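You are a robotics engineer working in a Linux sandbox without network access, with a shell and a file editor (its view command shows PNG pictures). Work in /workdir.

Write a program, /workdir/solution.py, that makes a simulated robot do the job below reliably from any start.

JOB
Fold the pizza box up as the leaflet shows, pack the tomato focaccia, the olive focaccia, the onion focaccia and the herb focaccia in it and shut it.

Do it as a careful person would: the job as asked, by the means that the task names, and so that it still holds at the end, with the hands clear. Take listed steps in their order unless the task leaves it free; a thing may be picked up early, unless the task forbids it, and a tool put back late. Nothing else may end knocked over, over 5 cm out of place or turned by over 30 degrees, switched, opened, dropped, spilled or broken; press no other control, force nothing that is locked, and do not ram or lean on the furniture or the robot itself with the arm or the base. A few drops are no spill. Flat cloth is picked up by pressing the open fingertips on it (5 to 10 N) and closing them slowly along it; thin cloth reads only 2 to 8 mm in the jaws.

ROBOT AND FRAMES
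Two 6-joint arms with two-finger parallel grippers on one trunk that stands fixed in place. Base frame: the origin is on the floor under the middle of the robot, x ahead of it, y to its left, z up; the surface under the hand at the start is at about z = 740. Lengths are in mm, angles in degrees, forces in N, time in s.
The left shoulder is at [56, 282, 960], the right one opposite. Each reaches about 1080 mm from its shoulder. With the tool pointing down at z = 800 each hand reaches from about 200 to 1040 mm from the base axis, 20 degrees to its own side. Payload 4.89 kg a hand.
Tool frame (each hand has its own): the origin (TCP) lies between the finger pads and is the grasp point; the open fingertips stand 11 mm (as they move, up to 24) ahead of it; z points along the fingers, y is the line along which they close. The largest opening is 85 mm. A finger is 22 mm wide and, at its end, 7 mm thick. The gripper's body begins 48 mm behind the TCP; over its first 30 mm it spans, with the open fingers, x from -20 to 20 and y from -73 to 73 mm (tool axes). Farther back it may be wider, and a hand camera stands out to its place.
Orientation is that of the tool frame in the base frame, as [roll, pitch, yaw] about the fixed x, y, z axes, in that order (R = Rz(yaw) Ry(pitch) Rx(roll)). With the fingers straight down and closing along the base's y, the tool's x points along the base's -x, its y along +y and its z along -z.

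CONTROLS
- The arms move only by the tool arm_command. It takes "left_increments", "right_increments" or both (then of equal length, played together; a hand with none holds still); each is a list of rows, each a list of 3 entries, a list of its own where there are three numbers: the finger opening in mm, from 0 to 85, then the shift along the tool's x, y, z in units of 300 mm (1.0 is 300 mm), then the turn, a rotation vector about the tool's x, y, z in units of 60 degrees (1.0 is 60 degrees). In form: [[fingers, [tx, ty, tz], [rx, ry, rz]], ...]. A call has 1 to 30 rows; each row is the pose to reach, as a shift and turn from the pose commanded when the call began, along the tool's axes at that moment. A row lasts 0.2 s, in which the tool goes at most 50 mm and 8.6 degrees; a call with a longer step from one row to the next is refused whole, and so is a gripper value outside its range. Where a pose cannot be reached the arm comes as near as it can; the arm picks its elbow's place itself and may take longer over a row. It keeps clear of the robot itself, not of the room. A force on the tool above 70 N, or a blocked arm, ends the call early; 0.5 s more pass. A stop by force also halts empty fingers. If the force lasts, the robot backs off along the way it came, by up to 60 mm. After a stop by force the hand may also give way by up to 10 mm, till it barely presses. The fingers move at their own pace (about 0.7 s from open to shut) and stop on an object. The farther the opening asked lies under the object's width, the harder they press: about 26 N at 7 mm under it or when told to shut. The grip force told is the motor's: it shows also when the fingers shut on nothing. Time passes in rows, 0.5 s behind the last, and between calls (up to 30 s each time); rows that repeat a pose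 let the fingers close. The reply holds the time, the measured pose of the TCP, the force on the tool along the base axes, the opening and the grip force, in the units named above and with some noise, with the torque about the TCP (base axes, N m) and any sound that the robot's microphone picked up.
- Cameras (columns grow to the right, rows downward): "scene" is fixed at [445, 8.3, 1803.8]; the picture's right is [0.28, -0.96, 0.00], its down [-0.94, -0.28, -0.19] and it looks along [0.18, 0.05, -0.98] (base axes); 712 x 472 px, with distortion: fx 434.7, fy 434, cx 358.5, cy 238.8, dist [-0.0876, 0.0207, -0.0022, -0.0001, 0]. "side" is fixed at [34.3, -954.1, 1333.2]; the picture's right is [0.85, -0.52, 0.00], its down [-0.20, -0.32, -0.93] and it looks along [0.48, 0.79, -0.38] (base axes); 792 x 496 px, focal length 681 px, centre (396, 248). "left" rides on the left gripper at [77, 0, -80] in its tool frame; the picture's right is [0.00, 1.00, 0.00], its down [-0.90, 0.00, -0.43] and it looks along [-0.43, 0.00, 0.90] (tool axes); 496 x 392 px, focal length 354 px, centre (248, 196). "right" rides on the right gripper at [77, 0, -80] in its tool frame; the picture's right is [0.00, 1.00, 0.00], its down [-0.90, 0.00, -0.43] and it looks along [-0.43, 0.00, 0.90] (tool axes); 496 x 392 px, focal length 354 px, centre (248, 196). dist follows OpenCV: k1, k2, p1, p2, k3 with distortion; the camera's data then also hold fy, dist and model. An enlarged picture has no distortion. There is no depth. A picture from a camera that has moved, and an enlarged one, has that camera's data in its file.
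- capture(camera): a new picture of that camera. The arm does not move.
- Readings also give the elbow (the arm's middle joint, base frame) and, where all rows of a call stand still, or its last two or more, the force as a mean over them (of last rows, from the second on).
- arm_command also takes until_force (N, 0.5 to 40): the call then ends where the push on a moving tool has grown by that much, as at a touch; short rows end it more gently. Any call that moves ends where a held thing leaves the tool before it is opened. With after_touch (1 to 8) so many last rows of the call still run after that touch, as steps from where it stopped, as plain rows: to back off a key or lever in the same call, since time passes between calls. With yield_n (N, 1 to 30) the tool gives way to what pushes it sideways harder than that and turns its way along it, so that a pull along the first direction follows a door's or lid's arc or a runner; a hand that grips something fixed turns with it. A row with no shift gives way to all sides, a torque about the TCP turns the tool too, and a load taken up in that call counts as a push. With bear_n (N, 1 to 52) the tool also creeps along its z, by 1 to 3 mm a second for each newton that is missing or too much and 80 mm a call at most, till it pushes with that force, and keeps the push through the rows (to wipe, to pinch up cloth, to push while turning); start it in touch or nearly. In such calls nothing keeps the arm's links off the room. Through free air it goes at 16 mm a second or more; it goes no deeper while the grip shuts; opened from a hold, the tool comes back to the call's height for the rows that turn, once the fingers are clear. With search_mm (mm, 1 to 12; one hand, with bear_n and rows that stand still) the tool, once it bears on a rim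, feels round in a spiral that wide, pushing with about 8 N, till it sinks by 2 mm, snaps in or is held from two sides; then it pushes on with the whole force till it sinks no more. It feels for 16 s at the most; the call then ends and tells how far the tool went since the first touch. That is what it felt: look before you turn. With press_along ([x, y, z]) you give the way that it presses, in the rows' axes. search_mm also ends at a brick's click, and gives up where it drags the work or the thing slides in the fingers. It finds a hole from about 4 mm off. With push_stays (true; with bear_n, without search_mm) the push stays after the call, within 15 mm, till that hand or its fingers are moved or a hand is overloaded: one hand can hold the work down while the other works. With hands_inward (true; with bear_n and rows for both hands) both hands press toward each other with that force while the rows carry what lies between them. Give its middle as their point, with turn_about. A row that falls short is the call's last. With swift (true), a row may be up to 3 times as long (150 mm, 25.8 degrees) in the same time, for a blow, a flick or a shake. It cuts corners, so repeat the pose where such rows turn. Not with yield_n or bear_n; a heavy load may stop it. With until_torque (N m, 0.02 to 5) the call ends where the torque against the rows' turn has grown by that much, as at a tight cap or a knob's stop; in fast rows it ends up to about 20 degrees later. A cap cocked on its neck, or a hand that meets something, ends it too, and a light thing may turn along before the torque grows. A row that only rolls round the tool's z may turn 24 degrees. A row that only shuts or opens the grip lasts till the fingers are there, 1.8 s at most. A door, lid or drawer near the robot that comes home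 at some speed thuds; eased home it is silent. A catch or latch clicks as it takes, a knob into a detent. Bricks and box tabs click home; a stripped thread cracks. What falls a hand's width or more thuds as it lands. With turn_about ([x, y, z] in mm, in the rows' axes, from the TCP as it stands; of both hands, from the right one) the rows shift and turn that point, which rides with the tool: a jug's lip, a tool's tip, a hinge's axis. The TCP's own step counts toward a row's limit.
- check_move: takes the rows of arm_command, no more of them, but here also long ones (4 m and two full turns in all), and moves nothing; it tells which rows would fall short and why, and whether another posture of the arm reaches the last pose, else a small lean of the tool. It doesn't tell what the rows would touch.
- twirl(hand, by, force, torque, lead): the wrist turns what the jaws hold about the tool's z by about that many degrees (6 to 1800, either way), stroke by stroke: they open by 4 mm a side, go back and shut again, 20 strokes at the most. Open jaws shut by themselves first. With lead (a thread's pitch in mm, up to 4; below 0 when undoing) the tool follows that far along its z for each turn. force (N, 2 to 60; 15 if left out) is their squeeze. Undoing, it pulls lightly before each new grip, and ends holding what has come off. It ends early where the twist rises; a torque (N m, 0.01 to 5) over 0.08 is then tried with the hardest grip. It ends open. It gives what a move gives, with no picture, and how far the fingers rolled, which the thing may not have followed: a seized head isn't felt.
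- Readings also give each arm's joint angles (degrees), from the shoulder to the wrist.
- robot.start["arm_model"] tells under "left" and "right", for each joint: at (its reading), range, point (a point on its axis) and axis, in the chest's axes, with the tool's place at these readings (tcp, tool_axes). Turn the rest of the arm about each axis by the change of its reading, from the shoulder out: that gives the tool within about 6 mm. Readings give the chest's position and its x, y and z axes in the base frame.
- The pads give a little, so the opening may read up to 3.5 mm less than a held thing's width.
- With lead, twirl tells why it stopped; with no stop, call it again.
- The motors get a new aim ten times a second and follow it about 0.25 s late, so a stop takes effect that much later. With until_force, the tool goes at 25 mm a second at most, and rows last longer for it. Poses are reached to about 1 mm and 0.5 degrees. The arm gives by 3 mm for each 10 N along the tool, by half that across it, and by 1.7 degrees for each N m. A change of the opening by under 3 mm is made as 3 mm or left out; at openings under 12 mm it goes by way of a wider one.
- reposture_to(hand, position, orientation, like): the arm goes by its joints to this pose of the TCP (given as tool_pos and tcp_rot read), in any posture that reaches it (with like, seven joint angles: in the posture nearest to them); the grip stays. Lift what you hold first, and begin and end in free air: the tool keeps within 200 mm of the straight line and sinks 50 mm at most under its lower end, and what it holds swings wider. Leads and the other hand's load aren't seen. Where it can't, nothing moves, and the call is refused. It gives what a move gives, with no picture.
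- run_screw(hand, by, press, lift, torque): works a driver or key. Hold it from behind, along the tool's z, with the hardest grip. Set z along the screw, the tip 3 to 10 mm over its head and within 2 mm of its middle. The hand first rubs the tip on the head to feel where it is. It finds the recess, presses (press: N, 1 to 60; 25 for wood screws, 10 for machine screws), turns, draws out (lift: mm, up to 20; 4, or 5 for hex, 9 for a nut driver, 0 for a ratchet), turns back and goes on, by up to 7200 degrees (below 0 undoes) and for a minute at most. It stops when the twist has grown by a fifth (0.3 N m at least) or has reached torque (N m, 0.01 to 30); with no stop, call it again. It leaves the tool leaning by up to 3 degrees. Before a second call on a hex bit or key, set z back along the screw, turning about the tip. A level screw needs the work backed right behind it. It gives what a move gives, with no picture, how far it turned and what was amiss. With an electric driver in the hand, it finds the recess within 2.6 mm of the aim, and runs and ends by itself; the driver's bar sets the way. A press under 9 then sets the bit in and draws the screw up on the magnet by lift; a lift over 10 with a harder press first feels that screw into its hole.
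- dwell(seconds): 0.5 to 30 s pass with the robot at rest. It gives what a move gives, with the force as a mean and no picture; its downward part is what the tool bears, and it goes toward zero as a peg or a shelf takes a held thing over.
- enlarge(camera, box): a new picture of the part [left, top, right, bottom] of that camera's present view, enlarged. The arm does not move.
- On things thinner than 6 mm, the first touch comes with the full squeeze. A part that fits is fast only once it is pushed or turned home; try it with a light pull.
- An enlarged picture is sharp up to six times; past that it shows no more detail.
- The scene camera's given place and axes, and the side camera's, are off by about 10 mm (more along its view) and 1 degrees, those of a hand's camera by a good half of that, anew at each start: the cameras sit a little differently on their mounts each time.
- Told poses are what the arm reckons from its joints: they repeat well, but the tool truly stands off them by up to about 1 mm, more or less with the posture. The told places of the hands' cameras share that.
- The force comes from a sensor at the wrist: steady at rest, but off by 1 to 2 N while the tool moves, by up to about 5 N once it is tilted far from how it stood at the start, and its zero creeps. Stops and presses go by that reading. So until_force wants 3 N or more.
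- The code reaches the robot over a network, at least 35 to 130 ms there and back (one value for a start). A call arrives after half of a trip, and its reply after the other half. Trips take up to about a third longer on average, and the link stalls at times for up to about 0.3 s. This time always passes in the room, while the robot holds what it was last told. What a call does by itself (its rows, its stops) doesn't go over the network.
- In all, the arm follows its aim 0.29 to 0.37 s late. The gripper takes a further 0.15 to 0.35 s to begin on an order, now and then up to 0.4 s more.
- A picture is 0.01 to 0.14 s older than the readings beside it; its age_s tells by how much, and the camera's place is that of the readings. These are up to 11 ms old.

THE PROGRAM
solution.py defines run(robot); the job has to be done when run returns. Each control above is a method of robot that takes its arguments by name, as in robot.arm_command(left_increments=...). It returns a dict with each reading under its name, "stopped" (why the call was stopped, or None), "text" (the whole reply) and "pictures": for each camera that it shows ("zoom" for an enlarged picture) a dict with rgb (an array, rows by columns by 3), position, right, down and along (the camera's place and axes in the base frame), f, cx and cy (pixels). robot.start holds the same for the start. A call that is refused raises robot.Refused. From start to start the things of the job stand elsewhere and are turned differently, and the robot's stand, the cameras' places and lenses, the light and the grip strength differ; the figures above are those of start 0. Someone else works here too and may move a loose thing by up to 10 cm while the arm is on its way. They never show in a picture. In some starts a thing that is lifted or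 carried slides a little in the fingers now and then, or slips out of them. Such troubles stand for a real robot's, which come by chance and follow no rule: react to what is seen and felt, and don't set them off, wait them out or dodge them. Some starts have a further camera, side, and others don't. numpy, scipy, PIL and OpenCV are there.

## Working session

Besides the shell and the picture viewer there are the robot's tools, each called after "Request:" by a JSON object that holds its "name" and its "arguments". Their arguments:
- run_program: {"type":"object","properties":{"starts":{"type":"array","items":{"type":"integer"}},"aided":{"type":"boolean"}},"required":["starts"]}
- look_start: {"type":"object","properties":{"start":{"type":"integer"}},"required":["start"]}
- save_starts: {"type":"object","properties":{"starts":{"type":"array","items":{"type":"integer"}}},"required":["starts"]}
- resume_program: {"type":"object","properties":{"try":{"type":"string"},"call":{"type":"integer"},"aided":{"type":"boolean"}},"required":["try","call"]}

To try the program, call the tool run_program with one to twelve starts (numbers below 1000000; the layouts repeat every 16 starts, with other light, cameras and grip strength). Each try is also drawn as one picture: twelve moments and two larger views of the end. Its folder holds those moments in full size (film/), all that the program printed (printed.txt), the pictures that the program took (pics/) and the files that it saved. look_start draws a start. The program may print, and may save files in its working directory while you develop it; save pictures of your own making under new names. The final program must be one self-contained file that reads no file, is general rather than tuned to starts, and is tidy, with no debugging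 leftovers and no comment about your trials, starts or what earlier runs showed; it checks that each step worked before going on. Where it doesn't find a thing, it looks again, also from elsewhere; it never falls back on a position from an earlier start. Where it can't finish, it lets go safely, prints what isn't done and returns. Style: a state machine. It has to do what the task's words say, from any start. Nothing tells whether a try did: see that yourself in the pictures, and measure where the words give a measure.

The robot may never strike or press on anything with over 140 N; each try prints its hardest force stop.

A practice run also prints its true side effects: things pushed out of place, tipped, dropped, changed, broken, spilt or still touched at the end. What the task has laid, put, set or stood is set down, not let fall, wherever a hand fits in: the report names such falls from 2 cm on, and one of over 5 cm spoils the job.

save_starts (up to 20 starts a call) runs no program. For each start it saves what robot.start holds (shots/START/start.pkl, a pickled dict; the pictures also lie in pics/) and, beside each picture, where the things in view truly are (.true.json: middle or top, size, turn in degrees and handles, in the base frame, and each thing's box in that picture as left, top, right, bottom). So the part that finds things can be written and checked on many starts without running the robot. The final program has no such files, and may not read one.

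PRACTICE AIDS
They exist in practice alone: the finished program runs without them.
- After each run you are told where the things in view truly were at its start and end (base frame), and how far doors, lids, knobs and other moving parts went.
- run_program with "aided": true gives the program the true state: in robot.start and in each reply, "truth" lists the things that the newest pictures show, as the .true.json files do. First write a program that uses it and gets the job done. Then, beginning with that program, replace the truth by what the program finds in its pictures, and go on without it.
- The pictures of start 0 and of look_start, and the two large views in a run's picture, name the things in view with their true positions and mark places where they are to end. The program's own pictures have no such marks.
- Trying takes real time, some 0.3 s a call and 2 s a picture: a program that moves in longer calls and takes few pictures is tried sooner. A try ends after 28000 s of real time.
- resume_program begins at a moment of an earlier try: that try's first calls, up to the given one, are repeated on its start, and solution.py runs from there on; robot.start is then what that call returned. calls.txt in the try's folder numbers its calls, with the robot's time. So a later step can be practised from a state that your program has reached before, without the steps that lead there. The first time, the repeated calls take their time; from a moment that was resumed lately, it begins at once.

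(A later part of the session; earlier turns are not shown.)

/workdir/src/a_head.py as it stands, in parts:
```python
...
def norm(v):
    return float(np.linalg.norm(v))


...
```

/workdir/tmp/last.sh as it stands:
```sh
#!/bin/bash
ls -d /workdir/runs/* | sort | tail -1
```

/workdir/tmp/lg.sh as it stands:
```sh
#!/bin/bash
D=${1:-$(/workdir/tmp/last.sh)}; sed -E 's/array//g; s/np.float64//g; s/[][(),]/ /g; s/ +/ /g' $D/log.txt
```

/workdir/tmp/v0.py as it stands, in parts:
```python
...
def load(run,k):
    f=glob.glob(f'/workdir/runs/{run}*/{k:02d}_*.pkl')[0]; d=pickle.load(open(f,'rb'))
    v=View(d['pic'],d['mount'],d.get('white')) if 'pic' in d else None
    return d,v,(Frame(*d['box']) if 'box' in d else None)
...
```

Request:
{"name": "run_program", "arguments": {"starts": [24,25,27,28,30,31,18], "aided": true}}

```text
start 24: the program ran to its end; ended at 1374 s after 774 calls; force stops 0; side effects: none; picture: runs/055_start24/film.png
truly, at the start (base frame, mm): pizza box middle [797.0, -1.0, 741.0], turned -12.0 degrees; tomato focaccia middle [930.0, -487.0, 760.0], turned 18.0 degrees; pizza box inside top [797.0, 0.0, 743.0], turned -12.0 degrees; olive focaccia middle [902.0, -411.0, 760.0], turned 12.0 degrees; onion focaccia middle [889.0, -332.0, 760.0], turned 18.0 degrees; herb focaccia middle [861.0, -257.0, 760.0], turned 12.0 degrees; pizza box left back ear middle [709.0, 140.0, 741.0], turned to 0.0 degrees (shut 90.0, open 0.0); pizza box left side middle [684.0, 23.0, 741.0], turned to 0.0 degrees (shut 90.0, open 0.0); pizza box left lid wing middle [743.0, 255.0, 741.0], turned to 0.0 degrees (shut 90.0, open 0.0); pizza box back wall middle [822.0, 117.0, 741.0], turned to -0.0 degrees (shut 90.0, open 0.0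); pizza box left front ear middle [658.0, -97.0, 741.0], turned to -0.0 degrees (shut 90.0, open 0.0); pizza box lid middle [846.0, 230.0, 741.0], turned to 0.0 degrees (shut 90.0, open 0.0); pizza box inner wall middle [761.0, -173.0, 741.0], turned to 0.0 degrees (shut 90.0, open 0.0); pizza box front wall middle [772.0, -120.0, 741.0], turned to -0.0 degrees (shut 90.0, open 0.0); pizza box wall top middle [766.0, -146.0, 741.0], turned to -0.0 degrees (shut 90.0, open 0.0); pizza box right back ear middle [935.0, 92.0, 741.0], turned to 0.0 degrees (shut 90.0, open 0.0)
truly, at the end (base frame, mm): pizza box middle [744.0, 89.0, 741.0], turned -2.0 degrees; tomato focaccia middle [785.0, 125.0, 753.0], turned -2.0 degrees; pizza box inside top [744.0, 90.0, 743.0], turned -2.0 degrees; olive focaccia middle [709.0, 128.0, 753.0], turned -2.0 degrees; onion focaccia middle [783.0, 59.0, 753.0], turned -2.0 degrees; herb focaccia middle [705.0, 62.0, 753.0], turned -2.0 degrees
truly, parts that move: pizza box left back ear turns from 90 (shut) to 0 (open) degrees: 0 at the start, -7 to 148 on the way, 89.5 at the end; pizza box left side turns from 90 (shut) to 0 (open) degrees: 0 at the start, -0.1 to 137.9 on the way, 89.5 at the end; pizza box left lid wing turns from 90 (shut) to 0 (open) degrees: 0 at the start, 0 to 154.4 on the way, 89.8 at the end; pizza box back wall turns from 90 (shut) to 0 (open) degrees: -0 at the start, -0.2 to 90.5 on the way, 87.5 at the end; pizza box left front ear turns from 90 (shut) to 0 (open) degrees: -0 at the start, -7.1 to 144.1 on the way, 89.6 at the end; pizza box lid turns from 90 (shut) to 0 (open) degrees: 0 at the start, -0.8 to 94.3 on the way, 94.3 at the end; pizza box inner wall turns from 90 (shut) to 0 (open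) degrees: 0 at the start, 0 to 121.1 on the way, 92.5 at the end; pizza box front wall turns from 90 (shut) to 0 (open) degrees: -0 at the start, -0 to 92.9 on the way, 89.4 at the end
pick_piece: the fingers do not feel the onion focaccia
pick_piece: the fingers do not feel the onion focaccia
pick_piece: the fingers do not feel the onion focaccia
pick_piece: the fingers do not feel the onion focaccia
pick_piece: the fingers do not feel the onion focaccia
pick_piece: the fingers do not feel the onion focaccia
pick_piece: the fingers do not feel the onion focaccia
pick_piece: the fingers do not feel the onion focaccia
The box is folded, packed and shut.

start 25: the program ran to its end; ended at 852 s after 434 calls; force stops 0; side effects: none; picture: runs/055_start25/film.png
truly, at the start (base frame, mm): pizza box middle [741.0, 265.0, 741.0], turned -7.0 degrees; tomato focaccia middle [837.0, -354.0, 760.0], turned 35.0 degrees; pizza box inside top [741.0, 266.0, 743.0], turned -7.0 degrees; olive focaccia middle [788.0, -290.0, 760.0], turned 29.0 degrees; onion focaccia middle [752.0, -218.0, 760.0], turned 35.0 degrees; herb focaccia middle [704.0, -154.0, 760.0], turned 29.0 degrees; pizza box left front ear middle [611.0, 157.0, 741.0], turned to -0.0 degrees (shut 90.0, open 0.0); pizza box front wall middle [726.0, 145.0, 741.0], turned to -0.0 degrees (shut 90.0, open 0.0); pizza box wall top middle [723.0, 117.0, 741.0], turned to -0.0 degrees (shut 90.0, open 0.0); pizza box inner wall middle [720.0, 91.0, 741.0], turned to 0.0 degrees (shut 90.0, open 0.0); pizza box left side middle [626.0, 278.0, 741.0], turned to 0.0 degrees (shut 90.0, open 0.0); pizza box right front ear middle [841.0, 129.0, 741.0], turned to -0.0 degrees (shut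 90.0, open 0.0); pizza box right side middle [856.0, 251.0, 741.0], turned to 0.0 degrees (shut 90.0, open 0.0); pizza box left back ear middle [640.0, 398.0, 741.0], turned to 0.0 degrees (shut 90.0, open 0.0); pizza box back wall middle [755.0, 384.0, 741.0], turned to -0.0 degrees (shut 90.0, open 0.0); pizza box right back ear middle [870.0, 370.0, 741.0], turned to 0.0 degrees (shut 90.0, open 0.0)
truly, at the end (base frame, mm): pizza box middle [643.0, 102.0, 741.0], turned -1.0 degrees; tomato focaccia middle [683.0, 139.0, 753.0], turned -1.0 degrees; pizza box inside top [643.0, 103.0, 743.0], turned -1.0 degrees; olive focaccia middle [605.0, 140.0, 753.0], turned -1.0 degrees; onion focaccia middle [681.0, 72.0, 753.0], turned -1.0 degrees; herb focaccia middle [603.0, 74.0, 753.0], turned -1.0 degrees; pizza box left back ear middle [581.0, 197.0, 766.0], turned to 89.4 degrees (shut 90.0, open 0.0); pizza box back wall middle [645.0, 199.0, 766.0], turned to 87.5 degrees (shut 90.0, open 0.0)
truly, parts that move: pizza box left front ear turns from 90 (shut) to 0 (open) degrees: -0 at the start, -7.9 to 141.5 on the way, 89.6 at the end; pizza box front wall turns from 90 (shut) to 0 (open) degrees: -0 at the start, -0 to 91.6 on the way, 89.4 at the end; pizza box wall top turns from 90 (shut) to 0 (open) degrees: -0 at the start, -0 to 97.3 on the way, 87.8 at the end; pizza box inner wall turns from 90 (shut) to 0 (open) degrees: 0 at the start, 0 to 108.1 on the way, 91.3 at the end; pizza box left side turns from 90 (shut) to 0 (open) degrees: 0 at the start, -0.1 to 138.3 on the way, 89.5 at the end; pizza box right front ear turns from 90 (shut) to 0 (open) degrees: -0 at the start, -7.8 to 141.7 on the way, 89.6 at the end; pizza box right side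 turns from 90 (shut) to 0 (open) degrees: 0 at the start, 0 to 138.3 on the way, 89.5 at the end; pizza box left back ear turns from 90 (shut) to 0 (open) degrees: 0 at the start, -7.9 to 147.9 on the way, 89.4 at the end
The box is folded, packed and shut.

start 27: the program ran to its end; ended at 826 s after 420 calls; force stops 0; side effects: none; picture: runs/055_start27/film.png
truly, at the start (base frame, mm): pizza box middle [822.0, 68.0, 741.0], turned 14.0 degrees; tomato focaccia middle [964.0, -252.0, 760.0], turned 84.0 degrees; pizza box inside top [821.0, 69.0, 743.0], turned 14.0 degrees; olive focaccia middle [884.0, -247.0, 760.0], turned 78.0 degrees; onion focaccia middle [806.0, -226.0, 760.0], turned 84.0 degrees; herb focaccia middle [726.0, -221.0, 760.0], turned 78.0 degrees; pizza box left lid wing middle [660.0, 273.0, 741.0], turned to 0.0 degrees (shut 90.0, open 0.0); pizza box left back ear middle [680.0, 155.0, 741.0], turned to 0.0 degrees (shut 90.0, open 0.0); pizza box lid middle [763.0, 297.0, 741.0], turned to 0.0 degrees (shut 90.0, open 0.0); pizza box back wall middle [792.0, 185.0, 741.0], turned to -0.0 degrees (shut 90.0, open 0.0); pizza box left side middle [710.0, 39.0, 741.0], turned to 0.0 degrees (shut 90.0, open 0.0); pizza box lid flap middle [735.0, 404.0, 741.0], turned to 0.0 degrees (shut 90.0, open 0.0); focaccia board middle [845.0, -237.0, 745.0], turned 81.0 degrees; pizza box right lid wing middle [865.0, 326.0, 741.0], turned to 0.0 degrees (shut 90.0, open 0.0); pizza box left front ear middle [740.0, -80.0, 741.0], turned to -0.0 degrees (shut 90.0, open 0.0); pizza box right back ear middle [904.0, 213.0, 741.0], turned to 0.0 degrees (shut 90.0, open 0.0)
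truly, at the end (base frame, mm): pizza box middle [739.0, 93.0, 741.0], turned 1.0 degrees; tomato focaccia middle [778.0, 132.0, 753.0], turned 1.0 degrees; pizza box inside top [739.0, 94.0, 743.0], turned 1.0 degrees; olive focaccia middle [699.0, 130.0, 753.0], turned 1.0 degrees; onion focaccia middle [778.0, 66.0, 753.0], turned 1.0 degrees; herb focaccia middle [699.0, 65.0, 753.0], turned 1.0 degrees
truly, parts that move: pizza box left lid wing turns from 90 (shut) to 0 (open) degrees: 0 at the start, -0.6 to 155.9 on the way, 89.6 at the end; pizza box left back ear turns from 90 (shut) to 0 (open) degrees: 0 at the start, -10 to 148.3 on the way, 89.4 at the end; pizza box lid turns from 90 (shut) to 0 (open) degrees: 0 at the start, -0.8 to 94.1 on the way, 94.1 at the end; pizza box back wall turns from 90 (shut) to 0 (open) degrees: -0 at the start, -0.1 to 90.5 on the way, 87.5 at the end; pizza box left side turns from 90 (shut) to 0 (open) degrees: 0 at the start, 0 to 139.3 on the way, 89.5 at the end; pizza box lid flap turns from 90 (shut) to 0 (open) degrees: 0 at the start, 0 to 103 on the way, 85.6 at the end; pizza box right lid wing turns from 90 (shut) to 0 (open) degrees: 0 at the start, 0 to 154.9 on the way, 91.5 at the end; pizza box left front ear turns from 90 (shut) to 0 (open) degrees: -0 at the start, -10 to 141.7 on the way, 89.6 at the end
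The box is folded, packed and shut.

start 28: the program ran to its end; ended at 880 s after 433 calls; force stops 0; side effects: none; picture: runs/055_start28/film.png
truly, at the start (base frame, mm): pizza box middle [752.0, 133.0, 741.0], turned -4.0 degrees; tomato focaccia middle [800.0, -509.0, 760.0], turned -2.0 degrees; pizza box inside top [752.0, 134.0, 743.0], turned -4.0 degrees; olive focaccia middle [799.0, -429.0, 760.0], turned -8.0 degrees; onion focaccia middle [814.0, -350.0, 760.0], turned -2.0 degrees; herb focaccia middle [814.0, -270.0, 760.0], turned -8.0 degrees; focaccia board middle [807.0, -390.0, 745.0], turned -5.0 degrees; pizza box left side middle [636.0, 141.0, 741.0], turned to 0.0 degrees (shut 90.0, open 0.0); pizza box left front ear middle [627.0, 19.0, 741.0], turned to -0.0 degrees (shut 90.0, open 0.0); pizza box left back ear middle [645.0, 261.0, 741.0], turned to 0.0 degrees (shut 90.0, open 0.0); pizza box front wall middle [743.0, 12.0, 741.0], turned to -0.0 degrees (shut 90.0, open 0.0); pizza box wall top middle [741.0, -15.0, 741.0], turned to -0.0 degrees (shut 90.0, open 0.0); pizza box inner wall middle [739.0, -42.0, 741.0], turned to 0.0 degrees (shut 90.0, open 0.0); pizza box back wall middle [761.0, 253.0, 741.0], turned to -0.0 degrees (shut 90.0, open 0.0); pizza box left lid wing middle [664.0, 379.0, 741.0], turned to 0.0 degrees (shut 90.0, open 0.0)
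truly, at the end (base frame, mm): pizza box middle [703.0, 98.0, 741.0], turned -1.0 degrees; tomato focaccia middle [744.0, 135.0, 753.0], turned -1.0 degrees; pizza box inside top [703.0, 100.0, 743.0], turned -1.0 degrees; olive focaccia middle [666.0, 135.0, 753.0], turned 0.0 degrees; onion focaccia middle [743.0, 68.0, 753.0], turned -1.0 degrees; herb focaccia middle [665.0, 69.0, 753.0], turned -1.0 degrees; pizza box left back ear middle [639.0, 192.0, 766.0], turned to 89.4 degrees (shut 90.0, open 0.0)
truly, parts that move: pizza box left side turns from 90 (shut) to 0 (open) degrees: 0 at the start, 0 to 138.3 on the way, 89.5 at the end; pizza box left front ear turns from 90 (shut) to 0 (open) degrees: -0 at the start, -7.8 to 142.4 on the way, 89.6 at the end; pizza box left back ear turns from 90 (shut) to 0 (open) degrees: 0 at the start, -7.8 to 148.1 on the way, 89.4 at the end; pizza box front wall turns from 90 (shut) to 0 (open) degrees: -0 at the start, -0 to 92.8 on the way, 89.4 at the end; pizza box wall top turns from 90 (shut) to 0 (open) degrees: -0 at the start, -0 to 97.3 on the way, 88.4 at the end; pizza box inner wall turns from 90 (shut) to 0 (open) degrees: 0 at the start, 0 to 109.1 on the way, 90.7 at the end; pizza box back wall turns from 90 (shut) to 0 (open) degrees: -0 at the start, -0.3 to 90.5 on the way, 87.5 at the end; pizza box left lid wing turns from 90 (shut) to 0 (open) degrees: 0 at the start, 0 to 154.4 on the way, 89.9 at the end
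The box is folded, packed and shut.

start 30: the program ran to its end; ended at 850 s after 418 calls; force stops 0; side effects: none; picture: runs/055_start30/film.png
truly, at the start (base frame, mm): pizza box middle [823.0, 194.0, 741.0], turned 16.0 degrees; tomato focaccia middle [895.0, -360.0, 760.0], turned 21.0 degrees; pizza box inside top [822.0, 195.0, 743.0], turned 16.0 degrees; olive focaccia middle [863.0, -286.0, 760.0], turned 15.0 degrees; onion focaccia middle [846.0, -208.0, 760.0], turned 21.0 degrees; herb focaccia middle [814.0, -134.0, 760.0], turned 15.0 degrees; pizza box left back ear middle [679.0, 278.0, 741.0], turned to 0.0 degrees (shut 90.0, open 0.0); pizza box left side middle [711.0, 163.0, 741.0], turned to 0.0 degrees (shut 90.0, open 0.0); pizza box left lid wing middle [657.0, 396.0, 741.0], turned to 0.0 degrees (shut 90.0, open 0.0); pizza box left front ear middle [744.0, 45.0, 741.0], turned to -0.0 degrees (shut 90.0, open 0.0); pizza box back wall middle [790.0, 310.0, 741.0], turned to -0.0 degrees (shut 90.0, open 0.0); focaccia board middle [854.0, -247.0, 745.0], turned 18.0 degrees; pizza box lid middle [760.0, 421.0, 741.0], turned to 0.0 degrees (shut 90.0, open 0.0); pizza box front wall middle [855.0, 77.0, 741.0], turned to -0.0 degrees (shut 90.0, open 0.0); pizza box wall top middle [862.0, 51.0, 741.0], turned to -0.0 degrees (shut 90.0, open 0.0); pizza box inner wall middle [870.0, 25.0, 741.0], turned to 0.0 degrees (shut 90.0, open 0.0)
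truly, at the end (base frame, mm): pizza box middle [742.0, 103.0, 741.0], turned 0.0 degrees; tomato focaccia middle [782.0, 140.0, 753.0], turned 0.0 degrees; pizza box inside top [742.0, 104.0, 743.0], turned 0.0 degrees; olive focaccia middle [706.0, 141.0, 753.0], turned 0.0 degrees; onion focaccia middle [782.0, 74.0, 753.0], turned 0.0 degrees; herb focaccia middle [703.0, 74.0, 753.0], turned 0.0 degrees
truly, parts that move: pizza box left back ear turns from 90 (shut) to 0 (open) degrees: 0 at the start, -9.3 to 148.4 on the way, 89.5 at the end; pizza box left side turns from 90 (shut) to 0 (open) degrees: 0 at the start, -0.1 to 139 on the way, 89.5 at the end; pizza box left lid wing turns from 90 (shut) to 0 (open) degrees: 0 at the start, -0.5 to 154.3 on the way, 89.5 at the end; pizza box left front ear turns from 90 (shut) to 0 (open) degrees: -0 at the start, -9.4 to 144.3 on the way, 89.6 at the end; pizza box back wall turns from 90 (shut) to 0 (open) degrees: -0 at the start, -0.2 to 90.5 on the way, 87.5 at the end; pizza box lid turns from 90 (shut) to 0 (open) degrees: 0 at the start, -0.8 to 94.1 on the way, 94.1 at the end; pizza box front wall turns from 90 (shut) to 0 (open) degrees: -0 at the start, -0 to 92.9 on the way, 89.4 at the end; pizza box wall top turns from 90 (shut) to 0 (open) degrees: -0 at the start, -0 to 86.5 on the way, 86.4 at the end
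The box is folded, packed and shut.

start 31: the program ran to its end; ended at 795 s after 404 calls; force stops 0; side effects: none; picture: runs/055_start31/film.png
truly, at the start (base frame, mm): pizza box middle [835.0, 98.0, 741.0], turned -2.0 degrees; tomato focaccia middle [944.0, -401.0, 760.0], turned 6.0 degrees; pizza box inside top [835.0, 100.0, 743.0], turned -2.0 degrees; olive focaccia middle [932.0, -322.0, 760.0], turned 0.0 degrees; onion focaccia middle [936.0, -242.0, 760.0], turned 6.0 degrees; herb focaccia middle [925.0, -162.0, 760.0], turned 0.0 degrees; pizza box left back ear middle [723.0, 221.0, 741.0], turned to 0.0 degrees (shut 90.0, open 0.0); pizza box left lid wing middle [736.0, 340.0, 741.0], turned to 0.0 degrees (shut 90.0, open 0.0); pizza box back wall middle [838.0, 219.0, 741.0], turned to -0.0 degrees (shut 90.0, open 0.0); pizza box lid middle [842.0, 334.0, 741.0], turned to 0.0 degrees (shut 90.0, open 0.0); pizza box left side middle [719.0, 101.0, 741.0], turned to 0.0 degrees (shut 90.0, open 0.0); pizza box lid flap middle [845.0, 445.0, 741.0], turned to 0.0 degrees (shut 90.0, open 0.0); pizza box right lid wing middle [948.0, 334.0, 741.0], turned to 0.0 degrees (shut 90.0, open 0.0); pizza box right back ear middle [954.0, 215.0, 741.0], turned to 0.0 degrees (shut 90.0, open 0.0); pizza box right side middle [951.0, 94.0, 741.0], turned to 0.0 degrees (shut 90.0, open 0.0); pizza box left front ear middle [716.0, -21.0, 741.0], turned to -0.0 degrees (shut 90.0, open 0.0)
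truly, at the end (base frame, mm): pizza box middle [752.0, 92.0, 741.0], turned -5.0 degrees; tomato focaccia middle [794.0, 126.0, 753.0], turned -5.0 degrees; pizza box inside top [752.0, 93.0, 743.0], turned -5.0 degrees; olive focaccia middle [717.0, 133.0, 753.0], turned -5.0 degrees; onion focaccia middle [789.0, 60.0, 753.0], turned -4.0 degrees; herb focaccia middle [710.0, 67.0, 753.0], turned -5.0 degrees
truly, parts that move: pizza box left back ear turns from 90 (shut) to 0 (open) degrees: 0 at the start, -6.8 to 148 on the way, 89.4 at the end; pizza box left lid wing turns from 90 (shut) to 0 (open) degrees: 0 at the start, 0 to 154 on the way, 90.2 at the end; pizza box back wall turns from 90 (shut) to 0 (open) degrees: -0 at the start, -0.6 to 90.5 on the way, 87.5 at the end; pizza box lid turns from 90 (shut) to 0 (open) degrees: 0 at the start, -0.8 to 94 on the way, 94 at the end; pizza box left side turns from 90 (shut) to 0 (open) degrees: 0 at the start, -0.1 to 137.6 on the way, 89.5 at the end; pizza box lid flap turns from 90 (shut) to 0 (open) degrees: 0 at the start, 0 to 103.5 on the way, 85.7 at the end; pizza box right lid wing turns from 90 (shut) to 0 (open) degrees: 0 at the start, 0 to 154.4 on the way, 91.1 at the end; pizza box right back ear turns from 90 (shut) to 0 (open) degrees: 0 at the start, -6.6 to 147.8 on the way, 89.4 at the end
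The box is folded, packed and shut.

start 18: the program ran to its end; ended at 816 s after 419 calls; force stops 0; side effects: none; picture: runs/055_start18/film.png
truly, at the start (base frame, mm): pizza box middle [837.0, 133.0, 741.0], turned 15.0 degrees; tomato focaccia middle [765.0, -355.0, 760.0], turned -25.0 degrees; pizza box inside top [836.0, 135.0, 743.0], turned 15.0 degrees; olive focaccia middle [795.0, -281.0, 760.0], turned -31.0 degrees; onion focaccia middle [840.0, -214.0, 760.0], turned -25.0 degrees; herb focaccia middle [871.0, -139.0, 760.0], turned -31.0 degrees; pizza box left side middle [725.0, 104.0, 741.0], turned to 0.0 degrees (shut 90.0, open 0.0); pizza box left back ear middle [695.0, 221.0, 741.0], turned to 0.0 degrees (shut 90.0, open 0.0); pizza box left front ear middle [756.0, -14.0, 741.0], turned to -0.0 degrees (shut 90.0, open 0.0); pizza box back wall middle [806.0, 250.0, 741.0], turned to -0.0 degrees (shut 90.0, open 0.0); pizza box left lid wing middle [674.0, 338.0, 741.0], turned to 0.0 degrees (shut 90.0, open 0.0); pizza box front wall middle [867.0, 16.0, 741.0], turned to -0.0 degrees (shut 90.0, open 0.0); pizza box wall top middle [874.0, -10.0, 741.0], turned to -0.0 degrees (shut 90.0, open 0.0); pizza box inner wall middle [881.0, -36.0, 741.0], turned to 0.0 degrees (shut 90.0, open 0.0); focaccia board middle [818.0, -247.0, 745.0], turned -28.0 degrees; pizza box lid middle [777.0, 362.0, 741.0], turned to 0.0 degrees (shut 90.0, open 0.0)
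truly, at the end (base frame, mm): pizza box middle [746.0, 97.0, 741.0], turned 0.0 degrees; tomato focaccia middle [789.0, 135.0, 753.0], turned 0.0 degrees; pizza box inside top [746.0, 98.0, 743.0], turned 0.0 degrees; olive focaccia middle [707.0, 134.0, 753.0], turned 0.0 degrees; onion focaccia middle [784.0, 70.0, 753.0], turned 0.0 degrees; herb focaccia middle [706.0, 68.0, 753.0], turned 0.0 degrees
truly, parts that move: pizza box left side turns from 90 (shut) to 0 (open) degrees: 0 at the start, 0 to 138.8 on the way, 89.5 at the end; pizza box left back ear turns from 90 (shut) to 0 (open) degrees: 0 at the start, -8.8 to 147.7 on the way, 89.4 at the end; pizza box left front ear turns from 90 (shut) to 0 (open) degrees: -0 at the start, -8.8 to 142 on the way, 89.6 at the end; pizza box back wall turns from 90 (shut) to 0 (open) degrees: -0 at the start, -0.3 to 90.5 on the way, 87.5 at the end; pizza box left lid wing turns from 90 (shut) to 0 (open) degrees: 0 at the start, -0.4 to 154.5 on the way, 90.1 at the end; pizza box front wall turns from 90 (shut) to 0 (open) degrees: -0 at the start, -0 to 91.5 on the way, 89.4 at the end; pizza box wall top turns from 90 (shut) to 0 (open) degrees: -0 at the start, -0 to 86.8 on the way, 86.7 at the end; pizza box inner wall turns from 90 (shut) to 0 (open) degrees: 0 at the start, 0 to 121.6 on the way, 92.4 at the end
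The box is folded, packed and shut.
```

```bash
cd /workdir; mkdir -p src_bak6 && cp src/*.py src_bak6/; tmp/lg.sh runs/055_start24 | sed -n '/== check_packing/,$p' | grep -E 'gripped|feel|held|TROUBLE|STOP' | cut -c1-110 | head -50; for s in 25 27 28 30 31 18; do echo "== $s"; tmp/lg.sh runs/055_start$s | sed -n '/== check_packing/,$p' | grep -E 'gripped|feel|held[0-9]' | cut -d'|' -f1 | tr '\n' ';' | sed 's/ #[0-9]*//g'; echo; done
```

```text
 #327 gripped 43.2 3.2 | | R 206.3 -568.4 12.4 F -0.9 -0.3 0.4 
 #333 feel 2.9 | | R 206.3 -568.4 12.4 F -0.7 -0.2 0.4 
 #337 held33 tomato slide 2.0 true 3.8 -0.2 -0.7 tilt 0
 #354 gripped 43.2 3.2 | | R 174.7 -494. 12.5 F -1.3 -0.6 0.6 
 #360 feel 2.9 | | R 174.7 -494. 12.5 F -0.9 -0.8 0.8 
 #364 held38 olive slide 1.0 true 4.5 -0.1 -5.6 tilt 3
 STOP stopped in row 7 right hand : the force on the tool changed by as much as was asked; the commanded pose 
 #381 gripped 45.1 0.1 | | R 159.8 -414.2 12.1 F -1. -0.9 -0.3 
 #387 feel 0.5 | | R 159.9 -414.2 11.9 F -1. -1.3 -0.3 
 #390 gripped 46.0 0.6 | | R 159.9 -414.2 11.9 F -1.2 -0.8 -0.2 
 #396 feel 0.3 | | R 159.9 -414.2 11.9 F -1. -1.3 -0.4 
 #399 gripped 46.0 0.0 | | R 159.9 -414.2 11.9 F -1.2 -1. -0.4 
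 #405 feel 0.1 | | R 159.9 -414.2 11.9 F -1.1 -1.1 -0.3 
 TROUBLE the fingers do not feel the onion focaccia 'pick_piece:1315' 
 #420 gripped 46.0 0.2 | | R 159.4 -414. 12. F -0.9 -0.6 -0.4 
 #426 feel 0.3 | | R 159.4 -414. 12. F -0.9 -0.4 -0.4 
 #429 gripped 46.0 0.0 | | R 159.4 -413.9 12. F -0.9 -0.2 -0.6 
 #435 feel 0.1 | | R 159.4 -413.9 12. F -0.8 -0.4 -0.3 
 #438 gripped 46.0 0.1 | | R 159.4 -413.9 12. F -1. -0.4 -0.3 
 #444 feel 0.1 | | R 159.4 -413.9 12. F -1. -0.4 -0.4 
 TROUBLE the fingers do not feel the onion focaccia 'pick_piece:1315' 
 #459 gripped 46.0 0.5 | | R 160.8 -412.9 11.2 F -1.5 -0.8 -0.4 
 #465 feel 0.2 | | R 160.8 -412.8 11.2 F -1.3 -0.7 -0.4 
 #468 gripped 46.0 0.3 | | R 160.8 -412.8 11.2 F -1.5 -0.2 -0.1 
 #474 feel 0.1 | | R 160.8 -412.8 11.2 F -1.5 -0.4 -0.2 
 #477 gripped 46.0 0.1 | | R 160.8 -412.8 11.2 F -1.5 -0.8 -0.2 
 #483 feel 0.1 | | R 160.8 -412.8 11.2 F -1.4 -0.6 -0.2 
 TROUBLE the fingers do not feel the onion focaccia 'pick_piece:1315' 
 #498 gripped 46.0 0.0 | | R 160. -413.3 11.6 F -1.2 -0.8 -0.1 
 #504 feel 0.0 | | R 160. -413.3 11.6 F -1.2 -0.8 -0.2 
 #507 gripped 46.0 0.1 | | R 160. -413.3 11.6 F -1. -0.8 -0.3 
 #513 feel 0.1 | | R 160. -413.3 11.6 F -1.2 -0.7 -0.2 
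 #516 gripped 46.0 0.0 | | R 160. -413.3 11.6 F -1.3 -0.7 -0.1 
 #522 feel 0.1 | | R 160. -413.3 11.6 F -1.1 -0.6 0. 
 TROUBLE the fingers do not feel the onion focaccia 'pick_piece:1315' 
 #537 gripped 46.0 0.1 | | R 159.3 -412.6 11.4 F -1.2 -0.5 -0.1 
 #543 feel 0.1 | | R 159.3 -412.6 11.4 F -1.2 -0.2 -0.2 
 #546 gripped 46.0 0.1 | | R 159.3 -412.6 11.4 F -1.1 -0.3 -0.1 
 #552 feel 0.1 | | R 159.3 -412.6 11.4 F -1. -0.4 0. 
 #555 gripped 46.0 0.2 | | R 159.3 -412.6 11.4 F -1. -0.3 -0.2 
 #561 feel 0.1 | | R 159.3 -412.6 11.4 F -0.9 -0.4 0.1 
 TROUBLE the fingers do not feel the onion focaccia 'pick_piece:1315' 
 #576 gripped 46.0 0.0 | | R 159.2 -413.3 12.3 F -1.2 -0.6 -0.3 
 #582 feel 0.0 | | R 159.2 -413.3 12.3 F -1.4 -0.6 -0.2 
 #585 gripped 46.0 0.1 | | R 159.2 -413.3 12.3 F -1.2 -0.3 -0.3 
 #591 feel 0.1 | | R 159.2 -413.3 12.3 F -1.2 -0.7 -0.2 
 #594 gripped 46.0 0.2 | | R 159.2 -413.3 12.3 F -1.2 -0.5 -0.2 
 #600 feel 0.1 | | R 159.2 -413.3 12.3 F -1.2 -0.7 -0.4 
 TROUBLE the fingers do not feel the onion focaccia 'pick_piece:1315' 
 #615 gripped 46.0 0.1 | | R 160.2 -412.8 12. F -0.5 -0.3 -0.6 
== 25
 gripped 45.6 1.7 ; feel 1.2 ; held33 tomato slide 2.5 true 2. -0.2 0.4 tilt 0; gripped 45.6 1.5 ; feel 1.3 ; held38 olive slide 2.5 true 2.1 -0.2 -0.6 tilt 0; gripped 46.0 1.3 ; feel 1.3 ; held43 onion slide 3.0 true 2.7 -0.2 0.4 tilt 0; gripped 46.0 1.5 ; feel 1.4 ; held48 herb slide 3.5 true 2.4 -0. -0.3 tilt 0;
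== 27
 gripped 45.4 1.4 ; feel 1.3 ; held31 tomato slide 2.5 true 2.1 0.2 0.4 tilt 0; gripped 45.4 1.0 ; feel 1.2 ; held36 olive slide 2.0 true 1.1 -0.1 -0.4 tilt 0; gripped 45.4 1.8 ; feel 1.4 ; held41 onion slide 2.5 true 2. 0.8 0.5 tilt 0; gripped 45.4 0.6 ; feel 1.4 ; held46 herb slide 0.5 true 0.5 -0.2 -0.4 tilt 0;
== 28
 gripped 45.1 1.2 ; feel 1.4 ; held30 tomato slide 1.5 true 3.7 0.7 -1.1 tilt 1; gripped 45.1 1.2 ; feel 1.4 ; held35 olive slide 2.0 true 3.7 0.3 -0.5 tilt 0; gripped 45.1 1.4 ; feel 1.6 ; held40 onion slide 2.5 true 4.2 -0. -0.7 tilt 0; gripped 45.1 1.2 ; feel 1.5 ; held45 herb slide 2.0 true 3.6 0.3 -0.5 tilt 0;
== 30
 gripped 45.6 1.1 ; feel 1.2 ; held30 tomato slide 2.0 true 2.5 -0.1 -0.9 tilt 0; gripped 45.6 1.4 ; feel 1.1 ; held35 olive slide 0.0 true 2.2 0.2 -7. tilt 1; gripped 44.0 1.6 ; feel 2.2 ; held40 onion slide 2.5 true 2.5 -0. -0.8 tilt 0; gripped 44.8 1.4 ; feel 1.4 ; held45 herb slide 3.0 true 3.2 -0.5 -0.3 tilt 0;
== 31
 gripped 45.6 1.2 ; feel 1.6 ; held27 tomato slide 2.5 true 2.2 -0.1 -0.3 tilt 0; gripped 45.6 2.0 ; feel 1.4 ; held32 olive slide 1.5 true 1.4 -0.3 -0.6 tilt 0; gripped 46.0 1.7 ; feel 1.5 ; held37 onion slide 1.5 true 1.6 0.2 -0.6 tilt 0; gripped 45.6 1.4 ; feel 1.4 ; held42 herb slide 2.5 true 2.3 -0.3 -0.4 tilt 0;
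== 18
 gripped 45.2 2.3 ; feel 2.2 ; held29 tomato slide -2.5 true 0.9 -0.2 -7.2 tilt 1; gripped 45.2 2.1 ; feel 2.2 ; held34 olive slide 2.0 true 1.5 0.4 -0.1 tilt 0; gripped 45.2 2.0 ; feel 2.0 ; held39 onion slide 1.5 true 0.2 0.6 0.2 tilt 0; gripped 45.2 2.2 ; feel 1.9 ; held44 herb slide 1.5 true 1.2 0.8 -0.5 tilt 0;
```

```bash
cd /workdir && tmp/lg.sh runs/055_start24 | sed -n '/== check_packing/,$p' | grep -E 'gripped|feel|held|set|pcs' | cut -c1-150 | tail -22; sed -n '322,330p' runs/055_start24/calls.txt | cut -c1-250; echo; tmp/lg.sh runs/053_start6 | cut -c1-130 | head -60; tail -42 runs/053_start6/solution.py | cut -c1-200 | grep -v RESUME
```

```text
 #663 gripped 46.0 0.1 | | R 159.6 -412.2 11.6 F -0.8 -0.2 -0.3 
 #669 feel 0.1 | | R 159.6 -412.2 11.6 F -0.7 -0.3 -0.5 
 #672 gripped 46.0 0.0 | | R 159.6 -412.2 11.6 F -0.7 -0.4 -0.4 
 #678 feel 0.1 | | R 159.6 -412.2 11.6 F -0.6 -0.4 -0.4 
 TROUBLE the fingers do not feel the onion focaccia 'pick_piece:1315' 
 #684 pcs72 tomato 784.2 125.7 741.5 178 err -0.8 0.7 -1. 0 tilt 0 ; olive 707.7 127.9 741.5 178 err -0.3 -0.1 -1. 0 tilt 0 ;
 #687 pcs73 herb 859.2 -256.8 750. 11 err -1.8 0.2 0.5 -1 tilt 0 ; onion 885.6 -329.2 750. 18 err -2.4 -0.2 0.5 0 tilt 0 ;
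 #690 pcs74 herb 858.6 -257.3 750. 12 err -2.4 -0.3 0.5 0 tilt 0 ; onion 885.6 -329.4 750. 19 err -2.4 -0.4 0.5 1 tilt 0 ;
 #693 gripped 46.0 0.1 | | R 158.9 -411.8 12.2 F -0.8 -0.3 -0.6 
 #699 feel 0.1 | | R 158.9 -411.8 12.2 F -0.9 -0.2 -0.6 
 #702 gripped 45.6 1.4 | | R 158.9 -411.8 12.2 F -0.9 0.1 -0.4 
 #708 feel 1.1 | | R 158.9 -411.8 12.2 F -0.8 -0.3 -0.6 
 #712 held75 onion slide 1.0 true 2.4 -0.5 -0.2 tilt 1
 #714 set True True 45.6 0.2 | | R 38.4 -28.4 5.2 F -1. -0.5 -0.7 
 #720 pcs77 onion 781.3 58.8 741.5 177 err -0.7 0.8 -1. -1 tilt 0 ; tomato 783.9 125.7 741.5 177 err -1.1 0.7 -1. -1 tilt 0 ; olive 707.5 126.5 741.5 
 #723 pcs78 herb 858.3 -256.4 750. 12 err -2.7 0.6 0.5 0 tilt 0 ;
 #726 pcs79 herb 858.2 -256.5 750. 12 err -2.8 0.5 0.5 0 tilt 0 ;
 #729 gripped 45.6 0.8 | | R 129. -340. 12.8 F -1. -0.1 0. 
 #735 feel 1.3 | | R 129. -340. 12.7 F -1.1 -0.4 0.2 
 #739 held80 herb slide 1.5 true 3.2 -0.7 -0.2 tilt 0
 #741 set True True 45.6 1.1 | | R -39.9 -28.5 5.4 F -0.7 -0.1 0.2 
 #747 pcs82 onion 781.3 59.3 741.5 177 err -0.7 1.3 -1. -1 tilt 0 ; herb 703.9 62.4 741.5 177 err -1.1 1.4 -1. -1 tilt 0 ; tomato 783.8 126.3 741.5 17
322 661.8 s arm_command
323 662.6 s arm_command
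324 662.7 s capture
325 663.6 s arm_command
326 665.6 s arm_command
327 668.4 s arm_command
328 669.5 s dwell
329 670.5 s dwell
330 671.6 s dwell

== exp @303 t=619
 #3 pcs0 onion 790.1 -311.5 750. 12 olive 785.5 -231.7 750. 6
 STOP stopped in row 9 right hand : the held thing left the tool; the commanded pose is now the measured one
olive 52 49 46 45.3/1.6 46.5/1.2 45.3/1.3 46.5/1.1 45.9/0.1! 46.5/1.0 46.8/1.2 46.8/0.3 46.5/1.4 46.5/0.6 46.8/0.6 45.9/1.1 46.5/1
 #69 pcs1 onion 789. -312. 750. 12 herb 809.5 -389.3 750. 6 olive 785. -232. 750. 6
onion 51 48 45 45.6/1.0 45.0/2.1 45.6/1.4 45.0/1.6 45.0/1.5 45.0/1.2 45.0/1.7 45.0/1.9 45.0/1.0 45.0/1.4 45.0/2.1 45.0/1.8 45.0/2.
 #123 pcs2 onion 789.8 -311.9 750. 12 herb 809.6 -389.8 750. 6
 STOP stopped in row 9 right hand : the held thing left the tool; the commanded pose is now the measured one
 STOP stopped in row 9 right hand : the held thing left the tool; the commanded pose is now the measured one
herb 50 47 44 44.0/2.3 44.3/0.0! 44.0/0.8 44.3/0.8 43.1/1.4 44.3/0.5 43.1/1.2 44.3/0.8 42.8/1.4 44.3/1.4 42.8/1.5 44.3/1.1 44.3/0.
 #161 pcs3 onion 790.4 -310.6 750. 11 olive 785.2 -231.2 750. 6
olive 46 46.5/0.7 46.5/1.1 46.8/0.6 45.9/1.3 46.5/1.4 46.8/0.5 45.9/1.0 46.5/1.4 46.8/1.3 45.9/0.7 46.5/1.4 46.8/0.2 45.9/0.8 46.5
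stopped
        if isinstance(v,tuple): return tuple(map(un,v))
        return v
    job.__dict__.update(un(d)); job.visits=Counter(job.visits); job.packed=set(job.packed)
    for a,(w,h) in zip((job.left,job.right),arms): a.aim_width,a.holding=w,h
    return getattr(job,name)
class Stop(Exception): pass
def dbg_state(job,state):
    snapshot(job,state)
    if state.__name__==STOP_AT: raise Stop()
def dbg_trouble(job,t):
    tb=traceback.extract_tb(t.__traceback__)
    log(' TROUBLE',str(t)[:120],[f'{f.name}:{f.lineno}' for f in tb[1:]]); dbg(job,'trouble',shot=True)
    if HALT[0]: raise Stop()
HALT=[False]
final_run=run; RealJob=Job
def PATCH(job): pass
def Job(robot):
    job=RealJob(robot)
    return job
def run(robot):
    try: final_run(Spy(robot))
    except Stop: log('stopped')
    except Exception: log(traceback.format_exc()[-900:])
def PATCH(job):
    def exp():
        self=job; arm=job.right
        for kind,steps,n in (('olive',(52,49,46),30),('onion',(51,48,45),24),('herb',(50,47,44),16),('olive',(46,),16)):
            piece=self.hover(self.pieces[kind],55)[kind]
            rot,yaw,along=self.grasp_attitude(piece)
            low = piece.origin + (5.5 + 31 * abs(rot[2, 1]) + 11 * abs(rot[2, 0])) * EZ - tip_reach(GAPE) * rot[:, 2]
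            self.body.move(arm, (low + 35 * EZ, rot, GAPE)); self.body.move(arm, (low, rot, GAPE), step=10, until_force=4)
            o=[]
            for i in range(n):
                st=self.body.play({arm: sum([arm.stay(3, w) for w in steps],[])}); o.append(f'{arm.width}/{arm.grip}'+'!'*bool(st))
                self.body.play({arm: arm.stay(3, 62)})
            log(kind,steps,*o)
        raise Stop()
    job.survey=exp
VERBOSE[0]=False
```

```bash
cd /workdir && cat > tmp/jumps.py <<'EOF'
import sys,glob,pickle,json,re
import numpy as np
for d in sorted(sum([glob.glob(f'/workdir/runs/{p}*') for p in sys.argv[1:]],[])):
    st=int(d.split('start')[-1]); T0={}
    for f in glob.glob(f'/workdir/shots/{st%16}/pics/*.true.json'):
        for t in json.load(open(f))['things']: T0[t['name']]=t
    last={n:np.array(t['centre'],float) for n,t in T0.items() if 'centre' in t and ('focaccia' in n or n=='pizza box' or 'leaflet' in n)}
    out=[]
    for f in sorted(glob.glob(d+'/*.pkl'),key=lambda f:int(f.split('/')[-1].split('_')[0])):
        T=pickle.load(open(f,'rb'))['truth']; k=f.split('/')[-1][:-4]
        for n in last:
            if n in T:
                c=np.array(T[n]['centre'],float)
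                if np.linalg.norm(c-last[n])>8 and not ('focaccia' in n and n!='focaccia board' and (c[2]>770 or last[n][2]>770)): out.append(f"{k}:{n.split()[0]}{(c-last[n]).round().astype(int).tolist()}")
                last[n]=c
    print(d.split('/')[-1],{tuple(t['size']) for n,t in T.items() if n.endswith(' focaccia')},*out)
EOF
python3 tmp/jumps.py 050 054 055
```

```text
050_start1 {(68.0, 48.0, 21.0)} 02_see:pizza[-30, 30, 1] 18_see:pizza[-14, 7, 0]
050_start3 {(68.0, 48.0, 21.0)} 02_see:pizza[-60, -35, 1] 19_see:pizza[-9, -16, 0]
050_start4 {(68.0, 48.0, 21.0)} 02_see:pizza[-31, -45, 1] 17_see:pizza[-4, -85, 0]
050_start6 {(68.0, 48.0, 21.0)} 02_see:pizza[-36, -25, 1]
054_start0 {(68.0, 48.0, 21.0)} 02_see:pizza[-31, -33, 1]
054_start10 {(68.0, 48.0, 21.0)} 02_see:pizza[-112, -125, 1] 18_see:pizza[-12, -18, 0]
054_start13 {(68.0, 48.0, 21.0)} 02_see:pizza[-65, -4, 1] 19_see:pizza[-4, -62, 0]
054_start5 {(68.0, 48.0, 21.0)} 02_see:pizza[-104, 39, 1]
054_start7 {(68.0, 48.0, 21.0)} 02_see:pizza[-79, -60, 1]
054_start8 {(68.0, 48.0, 21.0)} 02_see:pizza[-60, 76, 1] 03_see:pizza[-3, 14, 0]
055_start18 {(68.0, 48.0, 21.0)} 02_see:pizza[-94, -11, 1] 17_see:pizza[-12, -29, 0]
055_start24 {(68.0, 48.0, 21.0)} 02_see:pizza[-54, 75, 1] 03_see:pizza[-3, 13, 0]
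055_start25 {(68.0, 48.0, 21.0)} 02_see:pizza[-98, -103, 1] 19_see:pizza[-4, -63, 0]
055_start27 {(68.0, 48.0, 21.0)} 02_see:pizza[-83, 33, 1] 18_see:pizza[-14, -10, 0]
055_start28 {(68.0, 48.0, 21.0)} 02_see:pizza[-57, -36, 1] 15_see:pizza[2, 8, 0]
055_start30 {(68.0, 48.0, 21.0)} 02_see:pizza[-88, -28, 1] 17_see:pizza[-8, -64, 0]
055_start31 {(68.0, 48.0, 21.0)} 02_see:pizza[-93, -7, 1]
```

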